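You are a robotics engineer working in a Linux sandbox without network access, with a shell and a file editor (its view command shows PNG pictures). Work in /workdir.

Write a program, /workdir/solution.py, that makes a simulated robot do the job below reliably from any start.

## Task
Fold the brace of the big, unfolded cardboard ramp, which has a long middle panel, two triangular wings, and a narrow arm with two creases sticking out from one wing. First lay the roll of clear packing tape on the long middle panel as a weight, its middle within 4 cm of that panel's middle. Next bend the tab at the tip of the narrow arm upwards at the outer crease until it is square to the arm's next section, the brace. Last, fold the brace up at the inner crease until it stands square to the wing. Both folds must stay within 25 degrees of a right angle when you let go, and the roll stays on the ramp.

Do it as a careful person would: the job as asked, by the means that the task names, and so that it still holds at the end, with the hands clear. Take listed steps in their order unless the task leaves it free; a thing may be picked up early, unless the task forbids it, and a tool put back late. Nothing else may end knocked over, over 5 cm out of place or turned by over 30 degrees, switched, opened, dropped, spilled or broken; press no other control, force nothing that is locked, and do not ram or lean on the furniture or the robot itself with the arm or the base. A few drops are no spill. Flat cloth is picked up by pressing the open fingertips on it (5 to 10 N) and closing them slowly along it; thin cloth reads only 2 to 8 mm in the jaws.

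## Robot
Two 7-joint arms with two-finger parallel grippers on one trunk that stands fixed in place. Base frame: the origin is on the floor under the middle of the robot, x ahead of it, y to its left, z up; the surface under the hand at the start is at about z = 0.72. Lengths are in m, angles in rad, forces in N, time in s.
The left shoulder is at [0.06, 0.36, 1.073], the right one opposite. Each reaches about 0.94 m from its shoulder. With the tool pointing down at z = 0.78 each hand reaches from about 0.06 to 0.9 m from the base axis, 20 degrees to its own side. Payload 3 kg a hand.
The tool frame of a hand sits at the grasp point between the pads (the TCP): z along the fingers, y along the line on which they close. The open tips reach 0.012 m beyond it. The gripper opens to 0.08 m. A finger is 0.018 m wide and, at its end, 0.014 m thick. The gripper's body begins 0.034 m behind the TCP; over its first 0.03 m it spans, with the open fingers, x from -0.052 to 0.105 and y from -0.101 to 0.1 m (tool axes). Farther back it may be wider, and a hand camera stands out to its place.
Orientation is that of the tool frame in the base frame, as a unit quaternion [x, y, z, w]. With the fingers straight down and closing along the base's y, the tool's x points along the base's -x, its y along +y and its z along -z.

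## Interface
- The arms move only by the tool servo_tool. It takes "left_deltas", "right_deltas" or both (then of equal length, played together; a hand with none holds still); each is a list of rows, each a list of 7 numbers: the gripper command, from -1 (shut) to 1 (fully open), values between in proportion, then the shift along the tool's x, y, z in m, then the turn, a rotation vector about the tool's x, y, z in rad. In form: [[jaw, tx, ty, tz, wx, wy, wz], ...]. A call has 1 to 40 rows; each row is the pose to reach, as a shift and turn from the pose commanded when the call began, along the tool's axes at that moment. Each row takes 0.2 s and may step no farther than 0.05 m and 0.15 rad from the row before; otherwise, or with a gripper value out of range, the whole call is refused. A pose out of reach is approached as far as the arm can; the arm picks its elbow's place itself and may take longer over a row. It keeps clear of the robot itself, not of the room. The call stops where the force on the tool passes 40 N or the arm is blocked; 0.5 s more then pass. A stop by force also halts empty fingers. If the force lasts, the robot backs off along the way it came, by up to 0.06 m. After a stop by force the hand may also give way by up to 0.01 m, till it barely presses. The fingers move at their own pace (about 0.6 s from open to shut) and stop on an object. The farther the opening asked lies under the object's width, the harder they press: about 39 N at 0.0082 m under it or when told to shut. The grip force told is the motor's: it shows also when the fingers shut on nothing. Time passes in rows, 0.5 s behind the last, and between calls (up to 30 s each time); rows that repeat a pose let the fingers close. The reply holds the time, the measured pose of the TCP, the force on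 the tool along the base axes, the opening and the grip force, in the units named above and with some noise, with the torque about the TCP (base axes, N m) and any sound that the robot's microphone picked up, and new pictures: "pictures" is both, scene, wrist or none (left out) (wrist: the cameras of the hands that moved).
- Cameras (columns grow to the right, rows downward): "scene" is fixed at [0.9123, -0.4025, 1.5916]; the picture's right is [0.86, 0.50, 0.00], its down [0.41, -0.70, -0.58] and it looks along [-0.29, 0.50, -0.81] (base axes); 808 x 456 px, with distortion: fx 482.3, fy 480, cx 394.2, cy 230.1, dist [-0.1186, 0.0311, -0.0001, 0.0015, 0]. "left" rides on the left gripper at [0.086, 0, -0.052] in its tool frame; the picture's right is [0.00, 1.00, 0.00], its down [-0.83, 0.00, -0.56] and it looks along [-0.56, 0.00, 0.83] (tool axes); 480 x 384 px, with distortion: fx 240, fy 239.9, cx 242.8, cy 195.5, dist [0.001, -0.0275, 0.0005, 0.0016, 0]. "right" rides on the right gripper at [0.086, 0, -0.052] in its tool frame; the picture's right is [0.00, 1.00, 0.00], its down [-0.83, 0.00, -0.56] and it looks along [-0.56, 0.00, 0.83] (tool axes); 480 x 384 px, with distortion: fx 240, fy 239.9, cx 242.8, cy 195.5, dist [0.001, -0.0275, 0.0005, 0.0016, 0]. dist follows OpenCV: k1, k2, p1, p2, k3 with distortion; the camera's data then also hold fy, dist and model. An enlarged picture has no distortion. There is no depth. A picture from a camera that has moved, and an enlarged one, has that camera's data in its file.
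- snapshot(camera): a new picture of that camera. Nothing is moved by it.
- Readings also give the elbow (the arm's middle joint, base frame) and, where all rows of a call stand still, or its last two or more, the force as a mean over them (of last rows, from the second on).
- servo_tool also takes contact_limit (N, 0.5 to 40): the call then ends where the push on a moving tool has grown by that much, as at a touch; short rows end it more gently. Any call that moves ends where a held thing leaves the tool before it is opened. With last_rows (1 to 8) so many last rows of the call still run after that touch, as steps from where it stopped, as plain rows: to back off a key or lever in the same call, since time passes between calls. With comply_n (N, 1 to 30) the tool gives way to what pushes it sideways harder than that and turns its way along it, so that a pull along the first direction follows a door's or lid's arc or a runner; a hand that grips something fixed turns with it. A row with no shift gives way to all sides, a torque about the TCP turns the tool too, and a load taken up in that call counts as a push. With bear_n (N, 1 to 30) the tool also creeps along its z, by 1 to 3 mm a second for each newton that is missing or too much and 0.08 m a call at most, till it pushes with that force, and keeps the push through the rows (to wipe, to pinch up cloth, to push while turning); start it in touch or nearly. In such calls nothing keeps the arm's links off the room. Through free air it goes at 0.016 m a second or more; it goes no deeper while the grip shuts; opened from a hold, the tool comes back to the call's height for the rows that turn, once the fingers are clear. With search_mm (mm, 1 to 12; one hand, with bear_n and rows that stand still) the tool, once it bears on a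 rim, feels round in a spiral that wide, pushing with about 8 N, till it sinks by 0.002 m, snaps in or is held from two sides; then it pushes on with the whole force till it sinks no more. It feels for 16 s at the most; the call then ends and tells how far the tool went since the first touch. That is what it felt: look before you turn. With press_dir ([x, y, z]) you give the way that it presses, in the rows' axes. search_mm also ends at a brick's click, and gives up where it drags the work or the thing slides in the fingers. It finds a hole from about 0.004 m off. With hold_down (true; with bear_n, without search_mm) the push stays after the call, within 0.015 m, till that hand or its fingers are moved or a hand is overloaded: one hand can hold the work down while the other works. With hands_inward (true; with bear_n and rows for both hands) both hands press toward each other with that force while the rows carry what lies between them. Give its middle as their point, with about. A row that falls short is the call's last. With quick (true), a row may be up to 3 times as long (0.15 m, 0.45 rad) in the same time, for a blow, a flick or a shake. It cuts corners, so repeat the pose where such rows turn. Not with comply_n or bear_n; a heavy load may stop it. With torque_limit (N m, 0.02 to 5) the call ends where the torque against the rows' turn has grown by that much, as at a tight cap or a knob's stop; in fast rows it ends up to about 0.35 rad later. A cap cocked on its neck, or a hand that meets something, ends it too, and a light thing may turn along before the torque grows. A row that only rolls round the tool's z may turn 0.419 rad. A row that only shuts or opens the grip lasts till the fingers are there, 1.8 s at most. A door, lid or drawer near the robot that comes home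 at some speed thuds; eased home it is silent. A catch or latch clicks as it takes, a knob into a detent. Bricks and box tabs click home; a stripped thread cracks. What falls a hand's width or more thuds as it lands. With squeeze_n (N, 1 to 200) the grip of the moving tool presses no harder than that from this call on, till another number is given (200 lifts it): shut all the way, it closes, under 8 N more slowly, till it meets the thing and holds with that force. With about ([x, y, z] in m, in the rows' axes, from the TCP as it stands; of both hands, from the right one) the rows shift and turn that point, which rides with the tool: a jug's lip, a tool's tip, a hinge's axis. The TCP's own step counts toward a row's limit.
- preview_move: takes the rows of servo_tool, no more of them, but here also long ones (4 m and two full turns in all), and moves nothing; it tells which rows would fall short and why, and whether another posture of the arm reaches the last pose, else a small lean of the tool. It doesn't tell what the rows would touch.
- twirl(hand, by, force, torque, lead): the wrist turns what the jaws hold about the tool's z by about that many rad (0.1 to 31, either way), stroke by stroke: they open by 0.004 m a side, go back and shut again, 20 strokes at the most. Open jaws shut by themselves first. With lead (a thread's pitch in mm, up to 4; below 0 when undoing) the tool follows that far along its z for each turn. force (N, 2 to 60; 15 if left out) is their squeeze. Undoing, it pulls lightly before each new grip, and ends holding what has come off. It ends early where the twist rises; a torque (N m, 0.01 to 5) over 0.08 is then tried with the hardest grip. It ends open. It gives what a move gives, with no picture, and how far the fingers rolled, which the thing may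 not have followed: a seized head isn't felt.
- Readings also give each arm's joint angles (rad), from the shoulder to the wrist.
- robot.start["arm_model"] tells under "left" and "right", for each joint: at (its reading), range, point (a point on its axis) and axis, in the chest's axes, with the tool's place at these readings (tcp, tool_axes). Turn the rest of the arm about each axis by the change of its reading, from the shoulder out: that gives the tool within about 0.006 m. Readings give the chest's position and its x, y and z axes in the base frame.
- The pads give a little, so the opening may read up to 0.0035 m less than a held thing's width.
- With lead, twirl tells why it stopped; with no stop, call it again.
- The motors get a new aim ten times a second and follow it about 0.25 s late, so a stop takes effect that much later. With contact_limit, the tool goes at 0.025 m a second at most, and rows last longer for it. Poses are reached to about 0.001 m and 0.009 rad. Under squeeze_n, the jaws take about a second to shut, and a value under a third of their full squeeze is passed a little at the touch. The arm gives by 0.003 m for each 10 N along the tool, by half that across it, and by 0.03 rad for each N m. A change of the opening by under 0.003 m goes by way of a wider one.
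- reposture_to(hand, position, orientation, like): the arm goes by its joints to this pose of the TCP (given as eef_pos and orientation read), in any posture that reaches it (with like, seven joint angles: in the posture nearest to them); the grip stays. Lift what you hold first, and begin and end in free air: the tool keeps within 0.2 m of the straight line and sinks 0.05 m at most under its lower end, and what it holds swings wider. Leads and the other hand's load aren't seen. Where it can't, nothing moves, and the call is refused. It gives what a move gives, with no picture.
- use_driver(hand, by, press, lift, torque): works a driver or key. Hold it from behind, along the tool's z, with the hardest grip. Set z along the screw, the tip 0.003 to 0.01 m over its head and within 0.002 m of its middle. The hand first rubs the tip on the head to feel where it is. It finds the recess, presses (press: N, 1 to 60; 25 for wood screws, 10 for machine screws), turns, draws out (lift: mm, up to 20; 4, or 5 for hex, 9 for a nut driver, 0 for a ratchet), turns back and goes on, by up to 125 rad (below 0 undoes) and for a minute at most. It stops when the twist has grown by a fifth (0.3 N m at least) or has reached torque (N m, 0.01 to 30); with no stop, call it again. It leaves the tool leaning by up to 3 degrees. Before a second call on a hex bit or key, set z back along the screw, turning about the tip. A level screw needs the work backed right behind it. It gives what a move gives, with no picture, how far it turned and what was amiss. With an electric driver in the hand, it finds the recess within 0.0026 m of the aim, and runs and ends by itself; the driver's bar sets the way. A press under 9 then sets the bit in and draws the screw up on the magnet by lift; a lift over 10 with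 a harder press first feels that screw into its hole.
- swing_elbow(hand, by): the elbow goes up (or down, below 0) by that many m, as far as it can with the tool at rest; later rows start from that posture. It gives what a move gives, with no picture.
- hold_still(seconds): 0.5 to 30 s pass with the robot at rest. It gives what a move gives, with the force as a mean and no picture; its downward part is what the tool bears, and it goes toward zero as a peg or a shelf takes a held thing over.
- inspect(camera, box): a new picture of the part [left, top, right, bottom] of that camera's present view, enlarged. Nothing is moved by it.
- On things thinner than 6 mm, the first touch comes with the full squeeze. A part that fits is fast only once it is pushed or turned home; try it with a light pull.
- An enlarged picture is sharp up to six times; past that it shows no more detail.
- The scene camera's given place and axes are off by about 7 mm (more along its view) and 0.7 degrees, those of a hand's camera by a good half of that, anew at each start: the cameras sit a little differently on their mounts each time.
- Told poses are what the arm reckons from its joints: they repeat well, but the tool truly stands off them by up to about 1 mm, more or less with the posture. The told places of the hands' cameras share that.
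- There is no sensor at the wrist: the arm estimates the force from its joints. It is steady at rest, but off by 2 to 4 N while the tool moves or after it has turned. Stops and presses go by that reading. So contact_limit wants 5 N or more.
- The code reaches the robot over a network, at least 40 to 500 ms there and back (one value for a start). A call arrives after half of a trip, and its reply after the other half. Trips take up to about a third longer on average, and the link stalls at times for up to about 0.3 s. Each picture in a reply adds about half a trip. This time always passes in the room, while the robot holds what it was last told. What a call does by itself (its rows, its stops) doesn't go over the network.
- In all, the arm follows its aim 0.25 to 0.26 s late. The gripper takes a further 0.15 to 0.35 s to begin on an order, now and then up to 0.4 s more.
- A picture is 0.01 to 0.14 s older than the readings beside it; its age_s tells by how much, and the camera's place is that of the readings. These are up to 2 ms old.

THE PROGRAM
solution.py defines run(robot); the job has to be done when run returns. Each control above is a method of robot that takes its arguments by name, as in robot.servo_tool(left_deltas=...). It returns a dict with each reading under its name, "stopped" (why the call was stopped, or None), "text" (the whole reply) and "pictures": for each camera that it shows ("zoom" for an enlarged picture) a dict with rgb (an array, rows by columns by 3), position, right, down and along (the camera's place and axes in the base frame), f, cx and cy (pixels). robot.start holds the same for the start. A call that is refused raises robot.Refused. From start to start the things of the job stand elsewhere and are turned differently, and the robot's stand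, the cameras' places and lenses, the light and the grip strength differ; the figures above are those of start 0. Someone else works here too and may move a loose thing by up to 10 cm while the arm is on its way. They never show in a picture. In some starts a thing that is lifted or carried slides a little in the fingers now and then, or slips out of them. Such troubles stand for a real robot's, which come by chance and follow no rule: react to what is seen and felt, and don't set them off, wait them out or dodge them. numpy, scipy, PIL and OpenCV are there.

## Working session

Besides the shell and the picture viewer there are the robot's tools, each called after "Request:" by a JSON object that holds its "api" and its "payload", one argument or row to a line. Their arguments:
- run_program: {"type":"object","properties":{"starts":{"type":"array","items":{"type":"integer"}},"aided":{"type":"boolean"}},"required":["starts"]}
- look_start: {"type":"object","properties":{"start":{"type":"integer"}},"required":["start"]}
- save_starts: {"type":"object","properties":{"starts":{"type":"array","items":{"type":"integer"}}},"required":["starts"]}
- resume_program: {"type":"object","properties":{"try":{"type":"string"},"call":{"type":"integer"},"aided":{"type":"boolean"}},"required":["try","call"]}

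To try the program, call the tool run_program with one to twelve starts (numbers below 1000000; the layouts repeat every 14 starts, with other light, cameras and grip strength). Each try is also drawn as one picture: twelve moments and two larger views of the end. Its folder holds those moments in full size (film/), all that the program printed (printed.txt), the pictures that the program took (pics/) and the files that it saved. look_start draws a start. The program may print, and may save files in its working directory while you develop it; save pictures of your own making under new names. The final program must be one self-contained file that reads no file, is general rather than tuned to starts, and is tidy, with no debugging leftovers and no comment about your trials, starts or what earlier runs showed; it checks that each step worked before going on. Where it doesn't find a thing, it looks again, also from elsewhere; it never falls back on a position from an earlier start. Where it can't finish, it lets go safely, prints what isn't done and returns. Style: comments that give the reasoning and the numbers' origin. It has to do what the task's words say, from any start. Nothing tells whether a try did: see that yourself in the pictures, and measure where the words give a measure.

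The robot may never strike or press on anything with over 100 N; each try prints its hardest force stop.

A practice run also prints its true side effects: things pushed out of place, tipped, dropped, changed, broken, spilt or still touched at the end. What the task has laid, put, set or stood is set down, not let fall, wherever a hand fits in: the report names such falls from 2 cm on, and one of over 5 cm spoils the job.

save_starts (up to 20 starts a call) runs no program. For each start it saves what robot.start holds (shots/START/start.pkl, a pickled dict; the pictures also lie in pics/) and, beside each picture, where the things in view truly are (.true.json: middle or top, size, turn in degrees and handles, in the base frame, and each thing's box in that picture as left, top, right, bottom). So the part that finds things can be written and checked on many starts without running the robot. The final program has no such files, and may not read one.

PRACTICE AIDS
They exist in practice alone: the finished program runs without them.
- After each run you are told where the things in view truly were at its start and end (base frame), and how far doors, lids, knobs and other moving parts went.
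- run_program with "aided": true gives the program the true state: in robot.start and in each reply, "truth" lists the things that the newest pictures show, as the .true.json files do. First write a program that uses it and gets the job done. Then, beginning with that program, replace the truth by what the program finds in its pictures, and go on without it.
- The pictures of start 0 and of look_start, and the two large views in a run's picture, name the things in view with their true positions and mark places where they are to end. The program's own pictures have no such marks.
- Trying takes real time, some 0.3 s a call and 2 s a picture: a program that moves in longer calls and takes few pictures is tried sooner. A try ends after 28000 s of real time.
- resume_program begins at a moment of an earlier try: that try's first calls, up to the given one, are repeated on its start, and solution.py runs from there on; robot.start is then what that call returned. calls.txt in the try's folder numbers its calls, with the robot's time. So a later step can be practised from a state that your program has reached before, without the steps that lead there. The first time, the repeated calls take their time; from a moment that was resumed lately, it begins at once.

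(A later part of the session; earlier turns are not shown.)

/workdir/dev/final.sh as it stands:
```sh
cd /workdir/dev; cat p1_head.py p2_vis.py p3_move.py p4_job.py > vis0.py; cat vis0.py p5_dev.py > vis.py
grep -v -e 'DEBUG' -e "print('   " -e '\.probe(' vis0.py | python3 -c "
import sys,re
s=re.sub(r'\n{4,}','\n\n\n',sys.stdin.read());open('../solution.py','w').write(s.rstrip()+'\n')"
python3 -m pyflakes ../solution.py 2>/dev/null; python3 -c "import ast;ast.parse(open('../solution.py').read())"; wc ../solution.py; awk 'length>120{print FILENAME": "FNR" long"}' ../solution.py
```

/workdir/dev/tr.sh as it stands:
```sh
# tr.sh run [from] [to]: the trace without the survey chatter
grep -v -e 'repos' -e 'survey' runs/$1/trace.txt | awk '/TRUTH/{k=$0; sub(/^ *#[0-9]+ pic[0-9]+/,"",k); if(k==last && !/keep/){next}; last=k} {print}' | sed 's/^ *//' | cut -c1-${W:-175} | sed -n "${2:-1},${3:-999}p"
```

View /workdir/runs/018_start218/film.png

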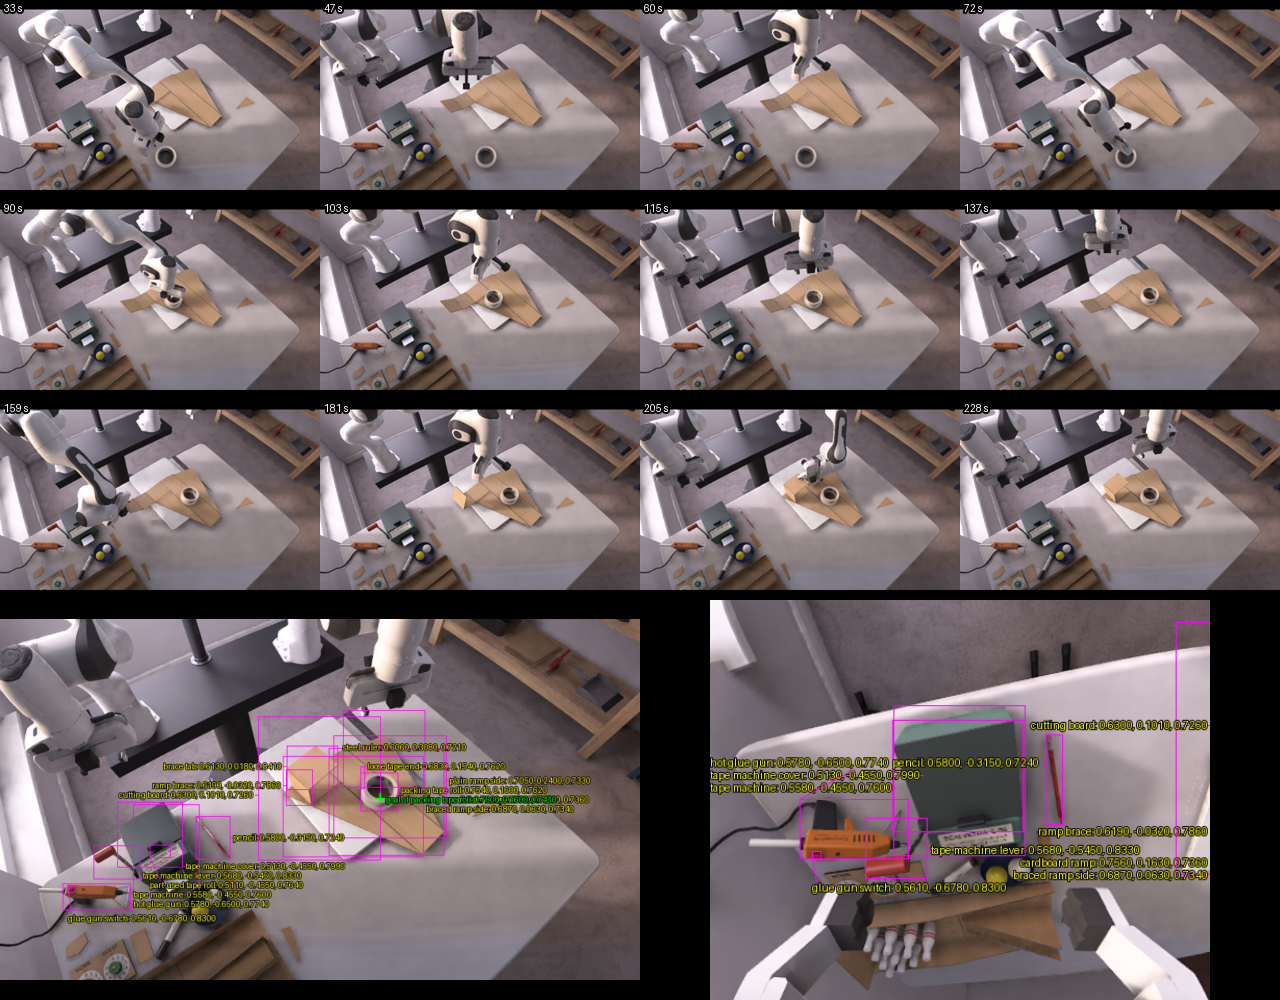

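```bash
cd /workdir; sh dev/tr.sh 018_start218 1 30; sh dev/final.sh; grep -n -i -e debug -e truth -e 'open(' -e pickle -e probe solution.py; cp solution.py dev/final_v3.py
```

```text
#0 pic0 TRUTH [0.755, 0.162, 0.736] 7.0 br 16.8 tab 24.0 wing 0.0 roll [0.956, -0.165, 0.744] 0 tail -0.4
roll [ 0.954 -0.166  0.768] [ 0.9582 -0.1649  0.7667] (72, 72, array([-0.0304,  0.0055]))
Roll 38.4 cm from the panel's middle, tab at 25, brace at 17 degrees.
grip right -90 -1 0 30 (-0.05, -0.085) [0.027 0.001 0.057]
#15 servo right t72 [0.9132, -0.1737, 0.815] [ 0.3  1.3 -0.1  0.9  0.2  0.5  1.5] w 0.0479 F [-2.0, 1.2, 1.5] 
hover [ 0.9556 -0.1656  0.7704] (72, 72, array([0.0065, 0.0002]))
#17 servo right t76 [0.9121, -0.1751, 0.7585] [ 0.3  1.5 -0.1  0.7  0.2  0.5  1.5] w 0.0479 F [-2.9, -0.7, 2.0] 
#18 servo right t78 [0.9127, -0.1746, 0.7606] [ 0.3  1.4 -0.1  0.7  0.2  0.5  1.5] w 0.0143 F [-1.3, 1.3, 5.4] 
#19 servo right t80 [0.9109, -0.1758, 0.7993] [ 0.3  1.3 -0.1  0.9  0.2  0.5  1.5] w 0.0143 F [0.6, -0.1, -1.6] 
#20 pic8 TRUTH [0.755, 0.162, 0.736] 7.0 br 16.8 tab 24.0 wing 0.0 roll [0.958, -0.165, 0.805] 30 tail 2.8
PROBE [ 0.9691 44.8026 18.956 ] tilt 30 bottom 0.753 w 0.0143
#21 servo right t84 [0.6776, 0.0435, 0.8022] [ 0.6  0.9 -0.1  1.3  0.1  0.9  1.5] w 0.0143 F [1.4, -1.6, -1.6] 
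#22 pic9 TRUTH [0.755, 0.162, 0.736] 7.0 br 16.8 tab 24.0 wing 0.0 roll [0.714, 0.069, 0.784] 2 tail 3.2
PROBE [ 1.4976 44.2536 18.5964] tilt 2 bottom 0.757 w 0.0143
#23 servo right t87 [0.6776, 0.044, 0.7793] [ 0.6  1.  -0.1  1.3  0.1  0.8  1.5] w 0.0143 F [-0.1, 0.2, -0.2] stopped in row 12 (right hand): the force on the tool changed by 
#24 servo right t88 [0.6781, 0.0444, 0.779] [ 0.6  1.  -0.1  1.3  0.1  0.8  1.5] w 0.0143 F [0.6, 1.5, 1.5] stopped in row 3 (right hand): the force on the tool changed by as 
#25 servo right t90 [0.6773, 0.0437, 0.779] [ 0.6  1.  -0.1  1.3  0.1  0.8  1.5] w 0.0482 F [2.0, -2.5, -1.0] 
#26 servo right t92 [0.6781, 0.0443, 1.0294] [ 0.6  0.7 -0.1  1.2  0.1  1.3  1.5] w 0.0482 F [1.2, 3.4, -0.3] 
#28 servo right t97 [0.5471, -0.0697, 1.0299] [ 0.5  0.1  0.   2.1 -0.   1.   0. ] w 0.0801 F [4.2, -1.7, 0.0] 
#29 pic10 TRUTH [0.755, 0.162, 0.736] 7.0 br 16.7 tab 23.9 wing 0.0 roll [0.715, 0.069, 0.761] 2 tail 3.2
roll [0.712 0.068 0.786] [0.7171 0.0683 0.7724] (57, 72, array([-0.0618,  0.2042]))
Roll 9.9 cm from the panel's middle, tab at 25, brace at 17 degrees.
grip left 0 -1 0 0 (0.0, 0.0) [0.033 0.076 0.   ]
#37 servo left t117 [0.6993, 0.0269, 0.8213] [ 0.5  0.8 -0.   1.5  0.   0.8  0.1] w 0.0479 F [-2.4, -0.4, -0.6] 
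hover [0.7144 0.0685 0.7859] (56, 57, array([0.0398, 0.0083]))
#39 servo left t120 [0.6961, 0.0278, 0.7737] [ 0.5  0.9 -0.   1.4  0.   0.8  0. ] w 0.0479 F [0.2, -0.4, 0.7] 
#40 servo left t122 [0.6958, 0.027, 0.7743] [ 0.5  0.9 -0.   1.4  0.   0.8  0.1] w 0.0151 F [0.6, 0.4, 2.2] 
#41 servo left t124 [0.6965, 0.0272, 0.8014] [ 0.5  0.9 -0.   1.5  0.   0.8  0. ] w 0.0162 F [-0.8, -0.2, -3.8] 
#42 pic15 TRUTH [0.755, 0.163, 0.736] 7.0 br 16.3 tab 23.9 wing -0.0 roll [0.712, 0.068, 0.78] 9 tail 0.5
PROBE [ 2.5682 43.7503 21.0277] tilt 9 bottom 0.744 w 0.0162
  790  5252 39834 ../solution.py
```

Request:
{"api": "run_program", "payload": {
  "starts": [224,225,226,227,228,229,230,231,232,233,234,235]
}}

```text
start 224: the program ran to its end; ended at 203 s after 90 calls; force stops 0; side effects: none; picture: runs/019_start224/film.png
truly, at the start (base frame, m): packing tape roll middle [0.817, -0.09, 0.744], turned -96.0 degrees; cardboard ramp middle [0.755, 0.212, 0.736], turned -83.0 degrees; brace tab middle [0.633, -0.108, 0.8], turned to 24.0 degrees (shut 0.0, open 90.0); ramp brace middle [0.622, -0.022, 0.75], turned to 16.8 degrees (shut 0.0, open 90.0); tape machine cover middle [0.513, -0.405, 0.799], turned to -0.0 degrees (shut 0.0, open 105.0); pencil middle [0.58, -0.265, 0.724], turned 7.0 degrees; cutting board middle [0.63, 0.151, 0.726], turned -88.0 degrees; plain ramp side middle [0.704, 0.289, 0.733], turned to -0.0 degrees (shut 0.0, open 90.0); tape machine middle [0.558, -0.405, 0.76], turned -90.0 degrees; steel ruler middle [0.606, 0.358, 0.721], turned -180.0 degrees; braced ramp side middle [0.686, 0.111, 0.734], turned to 0.0 degrees (shut 0.0, open 90.0); tape machine lever middle [0.568, -0.495, 0.833], turned to -0.0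 degrees (shut 0.0, open 65.0); cardboard strip middle [0.725, -0.285, 0.722], turned 3.0 degrees; golf ball middle [0.749, -0.342, 0.745], turned -90.0 degrees; tub lid middle [0.755, -0.365, 0.729], turned -90.0 degrees; golf ball middle [0.762, -0.388, 0.745], turned -90.0 degrees
truly, at the end (base frame, m): packing tape roll middle [0.753, 0.211, 0.762], turned -68.0 degrees; cardboard ramp middle [0.751, 0.211, 0.736], turned -83.0 degrees; brace tab middle [0.608, 0.069, 0.84], turned to 88.6 degrees (shut 0.0, open 90.0); ramp brace middle [0.614, 0.017, 0.786], turned to 85.5 degrees (shut 0.0, open 90.0); tape machine lever middle [0.568, -0.495, 0.833], turned to -0.0 degrees (shut 0.0, open 65.0); tape machine cover middle [0.513, -0.405, 0.799], turned to -0.0 degrees (shut 0.0, open 105.0); loose tape end middle [0.769, 0.28, 0.762], turned to -0.5 degrees (shut -12.0, open 100.0); glue gun switch middle [0.561, -0.628, 0.83], slid to 0.0 (shut 0.0, open 0.007); tape machine middle [0.558, -0.405, 0.76], turned -90.0 degrees; plain ramp side middle [0.701, 0.288, 0.733], turned to 0.0 degrees (shut 0.0, open 90.0); cutting board middle [0.63, 0.151, 0.726], turned -88.0 degrees; braced ramp side middle [0.683, 0.11, 0.734], turned to 0.0 degrees (shut 0.0, open 90.0); glue stick in the gun middle [0.533, -0.677, 0.825], slid to 0.0 (shut 0.0, open 0.055); hot glue gun middle [0.578, -0.6, 0.774], turned 60.0 degrees; steel ruler middle [0.606, 0.358, 0.721], turned -180.0 degrees; glue gun trigger middle [0.572, -0.61, 0.763], turned to -0.0 degrees (shut 0.0, open 20.0)
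truly, parts that move: brace tab turns from 0 (shut) to 90 (open) degrees: 24 at the start, 23.8 to 91.3 on the way, 88.6 at the end; ramp brace turns from 0 (shut) to 90 (open) degrees: 16.8 at the start, 15.5 to 85.5 on the way, 85.5 at the end; tape machine cover turns from 0 (shut) to 105 (open) degrees: -0 at the start, -0 to -0 on the way, -0 at the end; plain ramp side turns from 0 (shut) to 90 (open) degrees: -0 at the start, -0 to -0 on the way, 0 at the end; braced ramp side turns from 0 (shut) to 90 (open) degrees: 0 at the start, 0 to 0 on the way, 0 at the end; tape machine lever turns from 0 (shut) to 65 (open) degrees: -0 at the start, -0 to -0 on the way, -0 at the end; glue gun switch slides from 0 (shut) to 7 (open) mm: 0 at the start, 0 to 0 on the way, 0 at the end; glue stick in the gun slides from 0 (shut) to 55 (open) mm: 0 at the start, 0 to 0 on the way, 0 at the end
Roll 31.0 cm from the panel's middle, tab at 24, brace at 17 degrees.
Roll 9.7 cm from the panel's middle, tab at 24, brace at 17 degrees.
Roll 0.1 cm from the panel's middle, tab at 23, brace at 17 degrees.
Roll 0.5 cm from the panel's middle, tab at 90, brace at 17 degrees.
Roll 0.1 cm from the panel's middle, tab at 86, brace at 85 degrees.
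Done.

start 225: the program ran to its end; ended at 182 s after 72 calls; force stops 0; side effects: none; picture: runs/019_start225/film.png
truly, at the start (base frame, m): packing tape roll middle [0.68, -0.05, 0.744], turned -98.0 degrees; cardboard ramp middle [0.655, 0.262, 0.736], turned -83.0 degrees; brace tab middle [0.533, -0.058, 0.8], turned to 24.0 degrees (shut 0.0, open 90.0); ramp brace middle [0.522, 0.028, 0.75], turned to 16.8 degrees (shut 0.0, open 90.0); cutting board middle [0.53, 0.201, 0.726], turned -88.0 degrees; plain ramp side middle [0.604, 0.339, 0.733], turned to -0.0 degrees (shut 0.0, open 90.0); braced ramp side middle [0.586, 0.161, 0.734], turned to 0.0 degrees (shut 0.0, open 90.0); steel ruler middle [0.506, 0.408, 0.721], turned -180.0 degrees; golf ball middle [0.649, -0.292, 0.745], turned -90.0 degrees; cardboard strip middle [0.625, -0.235, 0.722], turned 3.0 degrees; golf ball middle [0.662, -0.338, 0.745], turned -90.0 degrees; tub lid middle [0.655, -0.315, 0.729], turned -90.0 degrees; loose tape end middle [0.729, 0.002, 0.744], turned to 0.0 degrees (shut -12.0, open 100.0); pencil middle [0.48, -0.215, 0.724], turned 7.0 degrees; small trial ramp middle [0.846, -0.337, 0.774], turned -90.0 degrees; tape machine lever middle [0.468, -0.445, 0.833], turned to -0.0 degrees (shut 0.0, open 65.0)
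truly, at the end (base frame, m): packing tape roll middle [0.658, 0.262, 0.762], turned -75.0 degrees; cardboard ramp middle [0.655, 0.261, 0.736], turned -84.0 degrees; brace tab middle [0.511, 0.12, 0.84], turned to 88.6 degrees (shut 0.0, open 90.0); ramp brace middle [0.516, 0.069, 0.786], turned to 85.4 degrees (shut 0.0, open 90.0); tape machine lever middle [0.468, -0.445, 0.833], turned to -0.0 degrees (shut 0.0, open 65.0); glue gun switch middle [0.462, -0.578, 0.83], slid to 0.0 (shut 0.0, open 0.007); tape machine cover middle [0.413, -0.355, 0.799], turned to -0.0 degrees (shut 0.0, open 105.0); glue stick in the gun middle [0.433, -0.627, 0.825], slid to 0.0 (shut 0.0, open 0.055); hot glue gun middle [0.478, -0.55, 0.774], turned 60.0 degrees; tape machine middle [0.458, -0.355, 0.76], turned -90.0 degrees; loose tape end middle [0.682, 0.329, 0.762], turned to -0.0 degrees (shut -12.0, open 100.0); glue gun trigger middle [0.472, -0.56, 0.763], turned to -0.0 degrees (shut 0.0, open 20.0); plain ramp side middle [0.606, 0.339, 0.733], turned to 0.0 degrees (shut 0.0, open 90.0); cutting board middle [0.53, 0.201, 0.726], turned -88.0 degrees; braced ramp side middle [0.586, 0.161, 0.734], turned to 0.0 degrees (shut 0.0, open 90.0); steel ruler middle [0.506, 0.408, 0.721], turned -180.0 degrees
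truly, parts that move: brace tab turns from 0 (shut) to 90 (open) degrees: 24 at the start, 23.9 to 92 on the way, 88.6 at the end; ramp brace turns from 0 (shut) to 90 (open) degrees: 16.8 at the start, 15.5 to 85.4 on the way, 85.4 at the end; plain ramp side turns from 0 (shut) to 90 (open) degrees: -0 at the start, -0 to -0 on the way, 0 at the end; braced ramp side turns from 0 (shut) to 90 (open) degrees: 0 at the start, 0 to 0 on the way, 0 at the end; loose tape end turns from -12 (shut) to 100 (open) degrees: 0 at the start, 0 to 0 on the way, -0 at the end; tape machine lever turns from 0 (shut) to 65 (open) degrees: -0 at the start, -0 to -0 on the way, -0 at the end; glue gun switch slides from 0 (shut) to 7 (open) mm: 0 at the start, 0 to 0 on the way, 0 at the end; tape machine cover turns from 0 (shut) to 105 (open) degrees: -0 at the start, -0 to -0 on the way, -0 at the end
Roll 31.3 cm from the panel's middle, tab at 24, brace at 17 degrees.
Roll 0.2 cm from the panel's middle, tab at 23, brace at 17 degrees.
Roll 0.6 cm from the panel's middle, tab at 91, brace at 17 degrees.
Roll 0.3 cm from the panel's middle, tab at 87, brace at 85 degrees.
Done.

start 226: the program ran to its end; ended at 218 s after 103 calls; force stops 0; side effects: none; picture: runs/019_start226/film.png
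truly, at the start (base frame, m): packing tape roll middle [0.785, -0.129, 0.744], turned 174.0 degrees; cardboard ramp middle [0.705, 0.212, 0.736], turned -83.0 degrees; brace tab middle [0.583, -0.108, 0.8], turned to 24.0 degrees (shut 0.0, open 90.0); ramp brace middle [0.572, -0.022, 0.75], turned to 16.8 degrees (shut 0.0, open 90.0); tape machine cover middle [0.463, -0.405, 0.799], turned to -0.0 degrees (shut 0.0, open 105.0); tape machine lever middle [0.518, -0.495, 0.833], turned to -0.0 degrees (shut 0.0, open 65.0); part-used tape roll middle [0.461, -0.405, 0.764], turned -60.0 degrees; braced ramp side middle [0.636, 0.111, 0.734], turned to 0.0 degrees (shut 0.0, open 90.0); plain ramp side middle [0.654, 0.289, 0.733], turned to -0.0 degrees (shut 0.0, open 90.0); pencil middle [0.53, -0.265, 0.724], turned 7.0 degrees; tape machine middle [0.508, -0.405, 0.76], turned -90.0 degrees; cutting board middle [0.58, 0.151, 0.726], turned -88.0 degrees; steel ruler middle [0.556, 0.358, 0.721], turned -180.0 degrees; golf ball middle [0.699, -0.342, 0.745], turned -90.0 degrees; cardboard strip middle [0.675, -0.285, 0.722], turned 3.0 degrees; golf ball middle [0.712, -0.388, 0.745], turned -90.0 degrees
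truly, at the end (base frame, m): packing tape roll middle [0.705, 0.209, 0.762], turned -149.0 degrees; cardboard ramp middle [0.704, 0.21, 0.736], turned -83.0 degrees; brace tab middle [0.561, 0.068, 0.84], turned to 88.3 degrees (shut 0.0, open 90.0); ramp brace middle [0.567, 0.017, 0.786], turned to 85.8 degrees (shut 0.0, open 90.0); tape machine lever middle [0.518, -0.495, 0.833], turned to -0.0 degrees (shut 0.0, open 65.0); tape machine cover middle [0.463, -0.405, 0.799], turned to -0.0 degrees (shut 0.0, open 105.0); part-used tape roll middle [0.461, -0.405, 0.764], turned -60.0 degrees; glue gun switch middle [0.511, -0.628, 0.83], slid to 0.0 (shut 0.0, open 0.007); tape machine middle [0.508, -0.405, 0.76], turned -90.0 degrees; plain ramp side middle [0.653, 0.288, 0.733], turned to 0.0 degrees (shut 0.0, open 90.0); loose tape end middle [0.775, 0.203, 0.762], turned to -1.3 degrees (shut -12.0, open 100.0); hot glue gun middle [0.528, -0.6, 0.774], turned 60.0 degrees; glue stick in the gun middle [0.483, -0.677, 0.825], slid to 0.0 (shut 0.0, open 0.055); cutting board middle [0.58, 0.151, 0.726], turned -88.0 degrees; braced ramp side middle [0.636, 0.11, 0.734], turned to 0.0 degrees (shut 0.0, open 90.0); glue gun trigger middle [0.522, -0.61, 0.763], turned to -0.0 degrees (shut 0.0, open 20.0)
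truly, parts that move: brace tab turns from 0 (shut) to 90 (open) degrees: 24 at the start, 22.1 to 90.9 on the way, 88.3 at the end; ramp brace turns from 0 (shut) to 90 (open) degrees: 16.8 at the start, 16.6 to 85.8 on the way, 85.8 at the end; tape machine cover turns from 0 (shut) to 105 (open) degrees: -0 at the start, -0 to -0 on the way, -0 at the end; tape machine lever turns from 0 (shut) to 65 (open) degrees: -0 at the start, -0 to -0 on the way, -0 at the end; braced ramp side turns from 0 (shut) to 90 (open) degrees: 0 at the start, 0 to 0.1 on the way, 0 at the end; plain ramp side turns from 0 (shut) to 90 (open) degrees: -0 at the start, -0 to -0 on the way, 0 at the end; glue gun switch slides from 0 (shut) to 7 (open) mm: 0 at the start, 0 to 0 on the way, 0 at the end; glue stick in the gun slides from 0 (shut) to 55 (open) mm: 0 at the start, 0 to 0 on the way, 0 at the end
Roll 35.1 cm from the panel's middle, tab at 24, brace at 17 degrees.
The roll is not where it was; looking again.
Roll 38.0 cm from the panel's middle, tab at 24, brace at 17 degrees.
Roll 9.8 cm from the panel's middle, tab at 24, brace at 17 degrees.
Roll 0.1 cm from the panel's middle, tab at 23, brace at 17 degrees.
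Roll 0.4 cm from the panel's middle, tab at 90, brace at 18 degrees.
Roll 0.1 cm from the panel's middle, tab at 86, brace at 86 degrees.
Done.

start 227: the program ran to its end; ended at 225 s after 104 calls; force stops 0; side effects: none; picture: runs/019_start227/film.png
truly, at the start (base frame, m): packing tape roll middle [0.81, -0.119, 0.744], turned -30.0 degrees; cardboard ramp middle [0.705, 0.212, 0.736], turned -83.0 degrees; brace tab middle [0.583, -0.108, 0.8], turned to 24.0 degrees (shut 0.0, open 90.0); ramp brace middle [0.572, -0.022, 0.75], turned to 16.8 degrees (shut 0.0, open 90.0); cutting board middle [0.58, 0.151, 0.726], turned -88.0 degrees; braced ramp side middle [0.636, 0.111, 0.734], turned to 0.0 degrees (shut 0.0, open 90.0); plain ramp side middle [0.654, 0.289, 0.733], turned to -0.0 degrees (shut 0.0, open 90.0); tape machine cover middle [0.463, -0.405, 0.799], turned to -0.0 degrees (shut 0.0, open 105.0); steel ruler middle [0.556, 0.358, 0.721], turned -180.0 degrees; pencil middle [0.53, -0.265, 0.724], turned 7.0 degrees; tape machine middle [0.508, -0.405, 0.76], turned -90.0 degrees; tape machine lever middle [0.518, -0.495, 0.833], turned to -0.0 degrees (shut 0.0, open 65.0); cardboard strip middle [0.675, -0.285, 0.722], turned 3.0 degrees; golf ball middle [0.699, -0.342, 0.745], turned -90.0 degrees; golf ball middle [0.712, -0.388, 0.745], turned -90.0 degrees; loose tape end middle [0.781, -0.054, 0.744], turned to 0.0 degrees (shut -12.0, open 100.0)
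truly, at the end (base frame, m): packing tape roll middle [0.704, 0.211, 0.762], turned -3.0 degrees; cardboard ramp middle [0.702, 0.212, 0.736], turned -83.0 degrees; brace tab middle [0.559, 0.069, 0.84], turned to 89.4 degrees (shut 0.0, open 90.0); ramp brace middle [0.565, 0.018, 0.786], turned to 84.8 degrees (shut 0.0, open 90.0); tape machine lever middle [0.518, -0.495, 0.833], turned to -0.0 degrees (shut 0.0, open 65.0); tape machine cover middle [0.463, -0.405, 0.799], turned to -0.0 degrees (shut 0.0, open 105.0); loose tape end middle [0.649, 0.256, 0.762], turned to 0.2 degrees (shut -12.0, open 100.0); glue gun switch middle [0.511, -0.628, 0.83], slid to 0.0 (shut 0.0, open 0.007); tape machine middle [0.508, -0.405, 0.76], turned -90.0 degrees; plain ramp side middle [0.651, 0.29, 0.733], turned to 0.0 degrees (shut 0.0, open 90.0); hot glue gun middle [0.528, -0.6, 0.774], turned 60.0 degrees; glue stick in the gun middle [0.483, -0.677, 0.825], slid to 0.0 (shut 0.0, open 0.055); cutting board middle [0.58, 0.151, 0.726], turned -88.0 degrees; braced ramp side middle [0.634, 0.112, 0.734], turned to 0.0 degrees (shut 0.0, open 90.0); glue gun trigger middle [0.522, -0.61, 0.763], turned to -0.0 degrees (shut 0.0, open 20.0); steel ruler middle [0.556, 0.358, 0.721], turned -180.0 degrees
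truly, parts that move: brace tab turns from 0 (shut) to 90 (open) degrees: 24 at the start, 23.6 to 92.8 on the way, 89.4 at the end; ramp brace turns from 0 (shut) to 90 (open) degrees: 16.8 at the start, 14.7 to 84.8 on the way, 84.8 at the end; braced ramp side turns from 0 (shut) to 90 (open) degrees: 0 at the start, 0 to 0 on the way, 0 at the end; plain ramp side turns from 0 (shut) to 90 (open) degrees: -0 at the start, -0 to -0 on the way, 0 at the end; tape machine cover turns from 0 (shut) to 105 (open) degrees: -0 at the start, -0 to -0 on the way, -0 at the end; tape machine lever turns from 0 (shut) to 65 (open) degrees: -0 at the start, -0 to -0 on the way, -0 at the end; loose tape end turns from -12 (shut) to 100 (open) degrees: 0 at the start, -1.1 to 0.3 on the way, 0.2 at the end; glue stick in the gun slides from 0 (shut) to 55 (open) mm: 0 at the start, 0 to 0 on the way, 0 at the end
Roll 34.8 cm from the panel's middle, tab at 24, brace at 17 degrees.
The fingers did not get round the roll's wall; trying another place on it.
Roll 34.7 cm from the panel's middle, tab at 23, brace at 17 degrees.
Roll 10.0 cm from the panel's middle, tab at 23, brace at 17 degrees.
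Roll 0.3 cm from the panel's middle, tab at 23, brace at 17 degrees.
Roll 0.4 cm from the panel's middle, tab at 91, brace at 17 degrees.
Roll 0.3 cm from the panel's middle, tab at 86, brace at 84 degrees.
Done.

start 228: the program ran to its end; ended at 215 s after 103 calls; force stops 0; side effects: none; picture: runs/019_start228/film.png
truly, at the start (base frame, m): packing tape roll middle [0.862, -0.153, 0.744], turned -87.0 degrees; cardboard ramp middle [0.755, 0.162, 0.736], turned -83.0 degrees; brace tab middle [0.633, -0.158, 0.8], turned to 24.0 degrees (shut 0.0, open 90.0); ramp brace middle [0.622, -0.072, 0.75], turned to 16.8 degrees (shut 0.0, open 90.0); pencil middle [0.58, -0.315, 0.724], turned 7.0 degrees; tape machine cover middle [0.513, -0.455, 0.799], turned to -0.0 degrees (shut 0.0, open 105.0); tape machine middle [0.558, -0.455, 0.76], turned -90.0 degrees; tape machine lever middle [0.568, -0.545, 0.833], turned to -0.0 degrees (shut 0.0, open 65.0); cardboard strip middle [0.725, -0.335, 0.722], turned 3.0 degrees; cutting board middle [0.63, 0.102, 0.726], turned -87.0 degrees; golf ball middle [0.749, -0.392, 0.745], turned -90.0 degrees; braced ramp side middle [0.686, 0.062, 0.734], turned to 0.0 degrees (shut 0.0, open 90.0); tub lid middle [0.755, -0.415, 0.729], turned -90.0 degrees; plain ramp side middle [0.704, 0.239, 0.733], turned to -0.0 degrees (shut 0.0, open 90.0); golf ball middle [0.762, -0.438, 0.745], turned -90.0 degrees; steel ruler middle [0.606, 0.308, 0.721], turned -179.0 degrees
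truly, at the end (base frame, m): packing tape roll middle [0.761, 0.166, 0.762], turned -69.0 degrees; cardboard ramp middle [0.76, 0.165, 0.736], turned -84.0 degrees; brace tab middle [0.614, 0.023, 0.84], turned to 90.4 degrees (shut 0.0, open 90.0); ramp brace middle [0.619, -0.027, 0.786], turned to 83.9 degrees (shut 0.0, open 90.0); tape machine cover middle [0.513, -0.455, 0.799], turned to -0.0 degrees (shut 0.0, open 105.0); tape machine lever middle [0.568, -0.545, 0.833], turned to -0.0 degrees (shut 0.0, open 65.0); loose tape end middle [0.778, 0.235, 0.762], turned to 0.4 degrees (shut -12.0, open 100.0); tape machine middle [0.558, -0.455, 0.76], turned -90.0 degrees; plain ramp side middle [0.711, 0.243, 0.733], turned to 0.0 degrees (shut 0.0, open 90.0); braced ramp side middle [0.689, 0.066, 0.734], turned to 0.0 degrees (shut 0.0, open 90.0); cutting board middle [0.63, 0.101, 0.726], turned -88.0 degrees; glue gun switch middle [0.562, -0.678, 0.83], slid to 0.0 (shut 0.0, open 0.007); steel ruler middle [0.606, 0.308, 0.721], turned -179.0 degrees; pencil middle [0.58, -0.315, 0.724], turned 7.0 degrees; hot glue gun middle [0.578, -0.65, 0.774], turned 60.0 degrees; glue stick in the gun middle [0.533, -0.727, 0.825], slid to 0.0 (shut 0.0, open 0.055)
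truly, parts that move: brace tab turns from 0 (shut) to 90 (open) degrees: 24 at the start, 22.9 to 92.5 on the way, 90.4 at the end; ramp brace turns from 0 (shut) to 90 (open) degrees: 16.8 at the start, 15.1 to 83.9 on the way, 83.9 at the end; tape machine cover turns from 0 (shut) to 105 (open) degrees: -0 at the start, -0 to -0 on the way, -0 at the end; tape machine lever turns from 0 (shut) to 65 (open) degrees: -0 at the start, -0 to -0 on the way, -0 at the end; braced ramp side turns from 0 (shut) to 90 (open) degrees: 0 at the start, 0 to 0 on the way, 0 at the end; plain ramp side turns from 0 (shut) to 90 (open) degrees: -0 at the start, -0 to -0 on the way, 0 at the end; glue stick in the gun slides from 0 (shut) to 55 (open) mm: 0 at the start, 0 to 0 on the way, 0 at the end; glue gun trigger turns from 0 (shut) to 20 (open) degrees: -0 at the start, -0 to -0 on the way, -0 at the end
Roll 33.1 cm from the panel's middle, tab at 26, brace at 17 degrees.
The roll is not where it was; looking again.
Roll 28.1 cm from the panel's middle, tab at 26, brace at 17 degrees.
Roll 9.7 cm from the panel's middle, tab at 26, brace at 17 degrees.
Roll 0.5 cm from the panel's middle, tab at 23, brace at 17 degrees.
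Roll 0.6 cm from the panel's middle, tab at 90, brace at 18 degrees.
Roll 0.4 cm from the panel's middle, tab at 88, brace at 84 degrees.
Done.

start 229: the program ran to its end; ended at 163 s after 72 calls; force stops 0; side effects: none; picture: runs/019_start229/film.png
truly, at the start (base frame, m): packing tape roll middle [0.709, -0.148, 0.744], turned -16.0 degrees; cardboard ramp middle [0.655, 0.162, 0.736], turned -83.0 degrees; brace tab middle [0.533, -0.158, 0.8], turned to 24.0 degrees (shut 0.0, open 90.0); ramp brace middle [0.522, -0.072, 0.75], turned to 16.8 degrees (shut 0.0, open 90.0); tape machine cover middle [0.413, -0.455, 0.799], turned to -0.0 degrees (shut 0.0, open 105.0); tape machine lever middle [0.468, -0.545, 0.833], turned to -0.0 degrees (shut 0.0, open 65.0); tape machine middle [0.458, -0.455, 0.76], turned -90.0 degrees; pencil middle [0.48, -0.315, 0.724], turned 7.0 degrees; golf ball middle [0.649, -0.392, 0.745], turned -90.0 degrees; cutting board middle [0.53, 0.101, 0.726], turned -88.0 degrees; braced ramp side middle [0.586, 0.061, 0.734], turned to 0.0 degrees (shut 0.0, open 90.0); cardboard strip middle [0.625, -0.335, 0.722], turned 3.0 degrees; golf ball middle [0.662, -0.438, 0.745], turned -90.0 degrees; tub lid middle [0.655, -0.415, 0.729], turned -90.0 degrees; plain ramp side middle [0.604, 0.239, 0.733], turned to -0.0 degrees (shut 0.0, open 90.0); glue gun switch middle [0.461, -0.678, 0.83], slid to 0.0 (shut 0.0, open 0.007)
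truly, at the end (base frame, m): packing tape roll middle [0.657, 0.159, 0.762], turned 5.0 degrees; cardboard ramp middle [0.656, 0.16, 0.736], turned -83.0 degrees; brace tab middle [0.512, 0.019, 0.84], turned to 88.3 degrees (shut 0.0, open 90.0); ramp brace middle [0.518, -0.033, 0.786], turned to 85.8 degrees (shut 0.0, open 90.0); tape machine lever middle [0.468, -0.545, 0.833], turned to -0.0 degrees (shut 0.0, open 65.0); tape machine cover middle [0.413, -0.455, 0.799], turned to -0.0 degrees (shut 0.0, open 105.0); loose tape end middle [0.595, 0.195, 0.762], turned to 0.1 degrees (shut -12.0, open 100.0); tape machine middle [0.458, -0.455, 0.76], turned -90.0 degrees; plain ramp side middle [0.605, 0.237, 0.733], turned to 0.0 degrees (shut 0.0, open 90.0); glue gun switch middle [0.461, -0.678, 0.83], slid to 0.0 (shut 0.0, open 0.007); cutting board middle [0.53, 0.101, 0.726], turned -88.0 degrees; braced ramp side middle [0.587, 0.059, 0.734], turned to 0.0 degrees (shut 0.0, open 90.0); pencil middle [0.48, -0.315, 0.724], turned 7.0 degrees; hot glue gun middle [0.478, -0.65, 0.774], turned 60.0 degrees; steel ruler middle [0.506, 0.308, 0.721], turned -180.0 degrees; glue gun trigger middle [0.472, -0.66, 0.763], turned to -0.0 degrees (shut 0.0, open 20.0)
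truly, parts that move: brace tab turns from 0 (shut) to 90 (open) degrees: 24 at the start, 22 to 91.2 on the way, 88.3 at the end; ramp brace turns from 0 (shut) to 90 (open) degrees: 16.8 at the start, 16.7 to 85.8 on the way, 85.8 at the end; tape machine cover turns from 0 (shut) to 105 (open) degrees: -0 at the start, -0 to -0 on the way, -0 at the end; tape machine lever turns from 0 (shut) to 65 (open) degrees: -0 at the start, -0 to -0 on the way, -0 at the end; braced ramp side turns from 0 (shut) to 90 (open) degrees: 0 at the start, 0 to 0 on the way, 0 at the end; plain ramp side turns from 0 (shut) to 90 (open) degrees: -0 at the start, -0 to -0 on the way, 0 at the end; glue gun switch slides from 0 (shut) to 7 (open) mm: 0 at the start, 0 to 0 on the way, 0 at the end; glue stick in the gun slides from 0 (shut) to 55 (open) mm: 0 at the start, 0 to 0 on the way, 0 at the end
Roll 31.6 cm from the panel's middle, tab at 24, brace at 17 degrees.
Roll 0.5 cm from the panel's middle, tab at 22, brace at 18 degrees.
Roll 0.4 cm from the panel's middle, tab at 90, brace at 19 degrees.
Roll 0.4 cm from the panel's middle, tab at 86, brace at 86 degrees.
Done.

start 230: the program ran to its end; ended at 197 s after 90 calls; force stops 0; side effects: none; picture: runs/019_start230/film.png
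truly, at the start (base frame, m): packing tape roll middle [0.846, -0.117, 0.744], turned -47.0 degrees; cardboard ramp middle [0.705, 0.212, 0.736], turned -83.0 degrees; brace tab middle [0.583, -0.108, 0.8], turned to 24.0 degrees (shut 0.0, open 90.0); ramp brace middle [0.572, -0.022, 0.75], turned to 16.8 degrees (shut 0.0, open 90.0); tape machine cover middle [0.463, -0.405, 0.799], turned to -0.0 degrees (shut 0.0, open 105.0); pencil middle [0.53, -0.265, 0.724], turned 7.0 degrees; tape machine middle [0.508, -0.405, 0.76], turned -90.0 degrees; tape machine lever middle [0.518, -0.495, 0.833], turned to -0.0 degrees (shut 0.0, open 65.0); cardboard strip middle [0.675, -0.285, 0.722], turned 3.0 degrees; golf ball middle [0.699, -0.342, 0.745], turned -90.0 degrees; cutting board middle [0.58, 0.151, 0.726], turned -88.0 degrees; golf ball middle [0.712, -0.388, 0.745], turned -90.0 degrees; braced ramp side middle [0.636, 0.111, 0.734], turned to 0.0 degrees (shut 0.0, open 90.0); tub lid middle [0.705, -0.365, 0.729], turned -90.0 degrees; plain ramp side middle [0.654, 0.289, 0.733], turned to -0.0 degrees (shut 0.0, open 90.0); steel ruler middle [0.556, 0.358, 0.721], turned -180.0 degrees
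truly, at the end (base frame, m): packing tape roll middle [0.702, 0.216, 0.762], turned -15.0 degrees; cardboard ramp middle [0.702, 0.213, 0.736], turned -83.0 degrees; brace tab middle [0.559, 0.069, 0.84], turned to 89.8 degrees (shut 0.0, open 90.0); ramp brace middle [0.565, 0.019, 0.786], turned to 84.2 degrees (shut 0.0, open 90.0); tape machine lever middle [0.518, -0.495, 0.833], turned to -0.0 degrees (shut 0.0, open 65.0); tape machine cover middle [0.463, -0.405, 0.799], turned to -0.0 degrees (shut 0.0, open 105.0); loose tape end middle [0.656, 0.27, 0.762], turned to -0.3 degrees (shut -12.0, open 100.0); glue gun switch middle [0.511, -0.628, 0.83], slid to 0.0 (shut 0.0, open 0.007); tape machine middle [0.508, -0.405, 0.76], turned -90.0 degrees; plain ramp side middle [0.652, 0.291, 0.733], turned to 0.0 degrees (shut 0.0, open 90.0); hot glue gun middle [0.528, -0.6, 0.774], turned 60.0 degrees; glue stick in the gun middle [0.483, -0.677, 0.825], slid to 0.0 (shut 0.0, open 0.055); cutting board middle [0.58, 0.151, 0.726], turned -88.0 degrees; braced ramp side middle [0.633, 0.113, 0.734], turned to 0.0 degrees (shut 0.0, open 90.0); glue gun trigger middle [0.522, -0.61, 0.763], turned to -0.0 degrees (shut 0.0, open 20.0); steel ruler middle [0.556, 0.358, 0.721], turned -180.0 degrees
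truly, parts that move: brace tab turns from 0 (shut) to 90 (open) degrees: 24 at the start, 22.5 to 92 on the way, 89.8 at the end; ramp brace turns from 0 (shut) to 90 (open) degrees: 16.8 at the start, 15.2 to 84.2 on the way, 84.2 at the end; tape machine cover turns from 0 (shut) to 105 (open) degrees: -0 at the start, -0 to -0 on the way, -0 at the end; tape machine lever turns from 0 (shut) to 65 (open) degrees: -0 at the start, -0 to -0 on the way, -0 at the end; braced ramp side turns from 0 (shut) to 90 (open) degrees: 0 at the start, 0 to 0 on the way, 0 at the end; plain ramp side turns from 0 (shut) to 90 (open) degrees: -0 at the start, -0 to -0 on the way, 0 at the end; glue stick in the gun slides from 0 (shut) to 55 (open) mm: 0 at the start, 0 to 0 on the way, 0 at the end; glue gun trigger turns from 0 (shut) to 20 (open) degrees: -0 at the start, -0 to -0 on the way, -0 at the end
Roll 36.1 cm from the panel's middle, tab at 23, brace at 17 degrees.
Roll 9.7 cm from the panel's middle, tab at 23, brace at 17 degrees.
Roll 0.2 cm from the panel's middle, tab at 23, brace at 17 degrees.
Roll 0.6 cm from the panel's middle, tab at 90, brace at 17 degrees.
Roll 0.3 cm from the panel's middle, tab at 88, brace at 84 degrees.
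Done.

start 231: the program ran to its end; ended at 218 s after 90 calls; force stops 0; side effects: none; picture: runs/019_start231/film.png
truly, at the start (base frame, m): packing tape roll middle [0.766, -0.173, 0.744], turned -55.0 degrees; cardboard ramp middle [0.705, 0.162, 0.736], turned -83.0 degrees; brace tab middle [0.583, -0.158, 0.8], turned to 24.0 degrees (shut 0.0, open 90.0); ramp brace middle [0.572, -0.072, 0.75], turned to 16.8 degrees (shut 0.0, open 90.0); tape machine cover middle [0.463, -0.455, 0.799], turned to -0.0 degrees (shut 0.0, open 105.0); pencil middle [0.53, -0.315, 0.724], turned 7.0 degrees; part-used tape roll middle [0.461, -0.455, 0.764], turned -60.0 degrees; tape machine middle [0.508, -0.455, 0.76], turned -90.0 degrees; tape machine lever middle [0.518, -0.545, 0.833], turned to -0.0 degrees (shut 0.0, open 65.0); cardboard strip middle [0.675, -0.335, 0.722], turned 3.0 degrees; plain ramp side middle [0.654, 0.239, 0.733], turned to -0.0 degrees (shut 0.0, open 90.0); golf ball middle [0.699, -0.392, 0.745], turned -90.0 degrees; cutting board middle [0.58, 0.101, 0.726], turned -88.0 degrees; steel ruler middle [0.556, 0.308, 0.721], turned -180.0 degrees; braced ramp side middle [0.636, 0.061, 0.734], turned to 0.0 degrees (shut 0.0, open 90.0); golf ball middle [0.712, -0.438, 0.745], turned -90.0 degrees
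truly, at the end (base frame, m): packing tape roll middle [0.706, 0.161, 0.762], turned -32.0 degrees; cardboard ramp middle [0.705, 0.161, 0.736], turned -83.0 degrees; brace tab middle [0.562, 0.019, 0.84], turned to 89.2 degrees (shut 0.0, open 90.0); ramp brace middle [0.567, -0.032, 0.786], turned to 85.0 degrees (shut 0.0, open 90.0); tape machine cover middle [0.463, -0.455, 0.799], turned to -0.0 degrees (shut 0.0, open 105.0); tape machine lever middle [0.518, -0.545, 0.833], turned to -0.0 degrees (shut 0.0, open 65.0); part-used tape roll middle [0.461, -0.455, 0.764], turned -60.0 degrees; loose tape end middle [0.684, 0.224, 0.762], turned to -11.2 degrees (shut -12.0, open 100.0); tape machine middle [0.508, -0.455, 0.76], turned -90.0 degrees; plain ramp side middle [0.655, 0.239, 0.733], turned to 0.0 degrees (shut 0.0, open 90.0); glue gun switch middle [0.511, -0.678, 0.83], slid to 0.0 (shut 0.0, open 0.007); cutting board middle [0.58, 0.101, 0.726], turned -88.0 degrees; braced ramp side middle [0.636, 0.061, 0.734], turned to 0.0 degrees (shut 0.0, open 90.0); steel ruler middle [0.556, 0.308, 0.721], turned -180.0 degrees; pencil middle [0.53, -0.315, 0.724], turned 7.0 degrees; hot glue gun middle [0.528, -0.65, 0.774], turned 60.0 degrees
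truly, parts that move: brace tab turns from 0 (shut) to 90 (open) degrees: 24 at the start, 23.3 to 90.4 on the way, 89.2 at the end; ramp brace turns from 0 (shut) to 90 (open) degrees: 16.8 at the start, 16.6 to 85 on the way, 85 at the end; tape machine cover turns from 0 (shut) to 105 (open) degrees: -0 at the start, -0 to -0 on the way, -0 at the end; tape machine lever turns from 0 (shut) to 65 (open) degrees: -0 at the start, -0 to -0 on the way, -0 at the end; plain ramp side turns from 0 (shut) to 90 (open) degrees: -0 at the start, -0 to -0 on the way, 0 at the end; braced ramp side turns from 0 (shut) to 90 (open) degrees: 0 at the start, 0 to 0 on the way, 0 at the end; glue gun switch slides from 0 (shut) to 7 (open) mm: 0 at the start, 0 to 0 on the way, 0 at the end; glue gun trigger turns from 0 (shut) to 20 (open) degrees: -0 at the start, -0 to -0 on the way, -0 at the end
Roll 34.2 cm from the panel's middle, tab at 24, brace at 17 degrees.
Roll 10.1 cm from the panel's middle, tab at 24, brace at 17 degrees.
Roll 0.1 cm from the panel's middle, tab at 23, brace at 17 degrees.
Roll 0.5 cm from the panel's middle, tab at 89, brace at 19 degrees.
Roll 0.2 cm from the panel's middle, tab at 87, brace at 85 degrees.
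Done.

start 232: the program ran to its end; ended at 181 s after 90 calls; force stops 0; side effects: none; picture: runs/019_start232/film.png
truly, at the start (base frame, m): packing tape roll middle [0.896, -0.202, 0.744], turned 6.0 degrees; cardboard ramp middle [0.755, 0.162, 0.736], turned -83.0 degrees; brace tab middle [0.633, -0.158, 0.8], turned to 24.0 degrees (shut 0.0, open 90.0); ramp brace middle [0.622, -0.072, 0.75], turned to 16.8 degrees (shut 0.0, open 90.0); tape machine cover middle [0.513, -0.455, 0.799], turned to -0.0 degrees (shut 0.0, open 105.0); cutting board middle [0.63, 0.101, 0.726], turned -88.0 degrees; plain ramp side middle [0.704, 0.239, 0.733], turned to -0.0 degrees (shut 0.0, open 90.0); steel ruler middle [0.606, 0.308, 0.721], turned -180.0 degrees; braced ramp side middle [0.686, 0.061, 0.734], turned to 0.0 degrees (shut 0.0, open 90.0); tape machine lever middle [0.568, -0.545, 0.833], turned to -0.0 degrees (shut 0.0, open 65.0); tape machine middle [0.558, -0.455, 0.76], turned -90.0 degrees; pencil middle [0.58, -0.315, 0.724], turned 7.0 degrees; cardboard strip middle [0.725, -0.335, 0.722], turned 3.0 degrees; golf ball middle [0.749, -0.392, 0.745], turned -90.0 degrees; glue gun switch middle [0.561, -0.678, 0.83], slid to 0.0 (shut 0.0, open 0.007)
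truly, at the end (base frame, m): packing tape roll middle [0.76, 0.158, 0.762], turned 34.0 degrees; cardboard ramp middle [0.758, 0.161, 0.736], turned -84.0 degrees; brace tab middle [0.613, 0.018, 0.84], turned to 90.5 degrees (shut 0.0, open 90.0); ramp brace middle [0.618, -0.032, 0.786], turned to 83.5 degrees (shut 0.0, open 90.0); tape machine cover middle [0.513, -0.455, 0.799], turned to -0.0 degrees (shut 0.0, open 105.0); tape machine lever middle [0.568, -0.545, 0.833], turned to -0.0 degrees (shut 0.0, open 65.0); loose tape end middle [0.689, 0.159, 0.762], turned to -0.0 degrees (shut -12.0, open 100.0); tape machine middle [0.558, -0.455, 0.76], turned -90.0 degrees; plain ramp side middle [0.708, 0.239, 0.733], turned to 0.0 degrees (shut 0.0, open 90.0); braced ramp side middle [0.688, 0.062, 0.734], turned to 0.0 degrees (shut 0.0, open 90.0); cutting board middle [0.63, 0.101, 0.726], turned -88.0 degrees; glue gun switch middle [0.561, -0.678, 0.83], slid to 0.0 (shut 0.0, open 0.007); steel ruler middle [0.606, 0.308, 0.721], turned -180.0 degrees; pencil middle [0.58, -0.315, 0.724], turned 7.0 degrees; hot glue gun middle [0.578, -0.65, 0.774], turned 60.0 degrees; glue stick in the gun middle [0.533, -0.727, 0.825], slid to 0.0 (shut 0.0, open 0.055)
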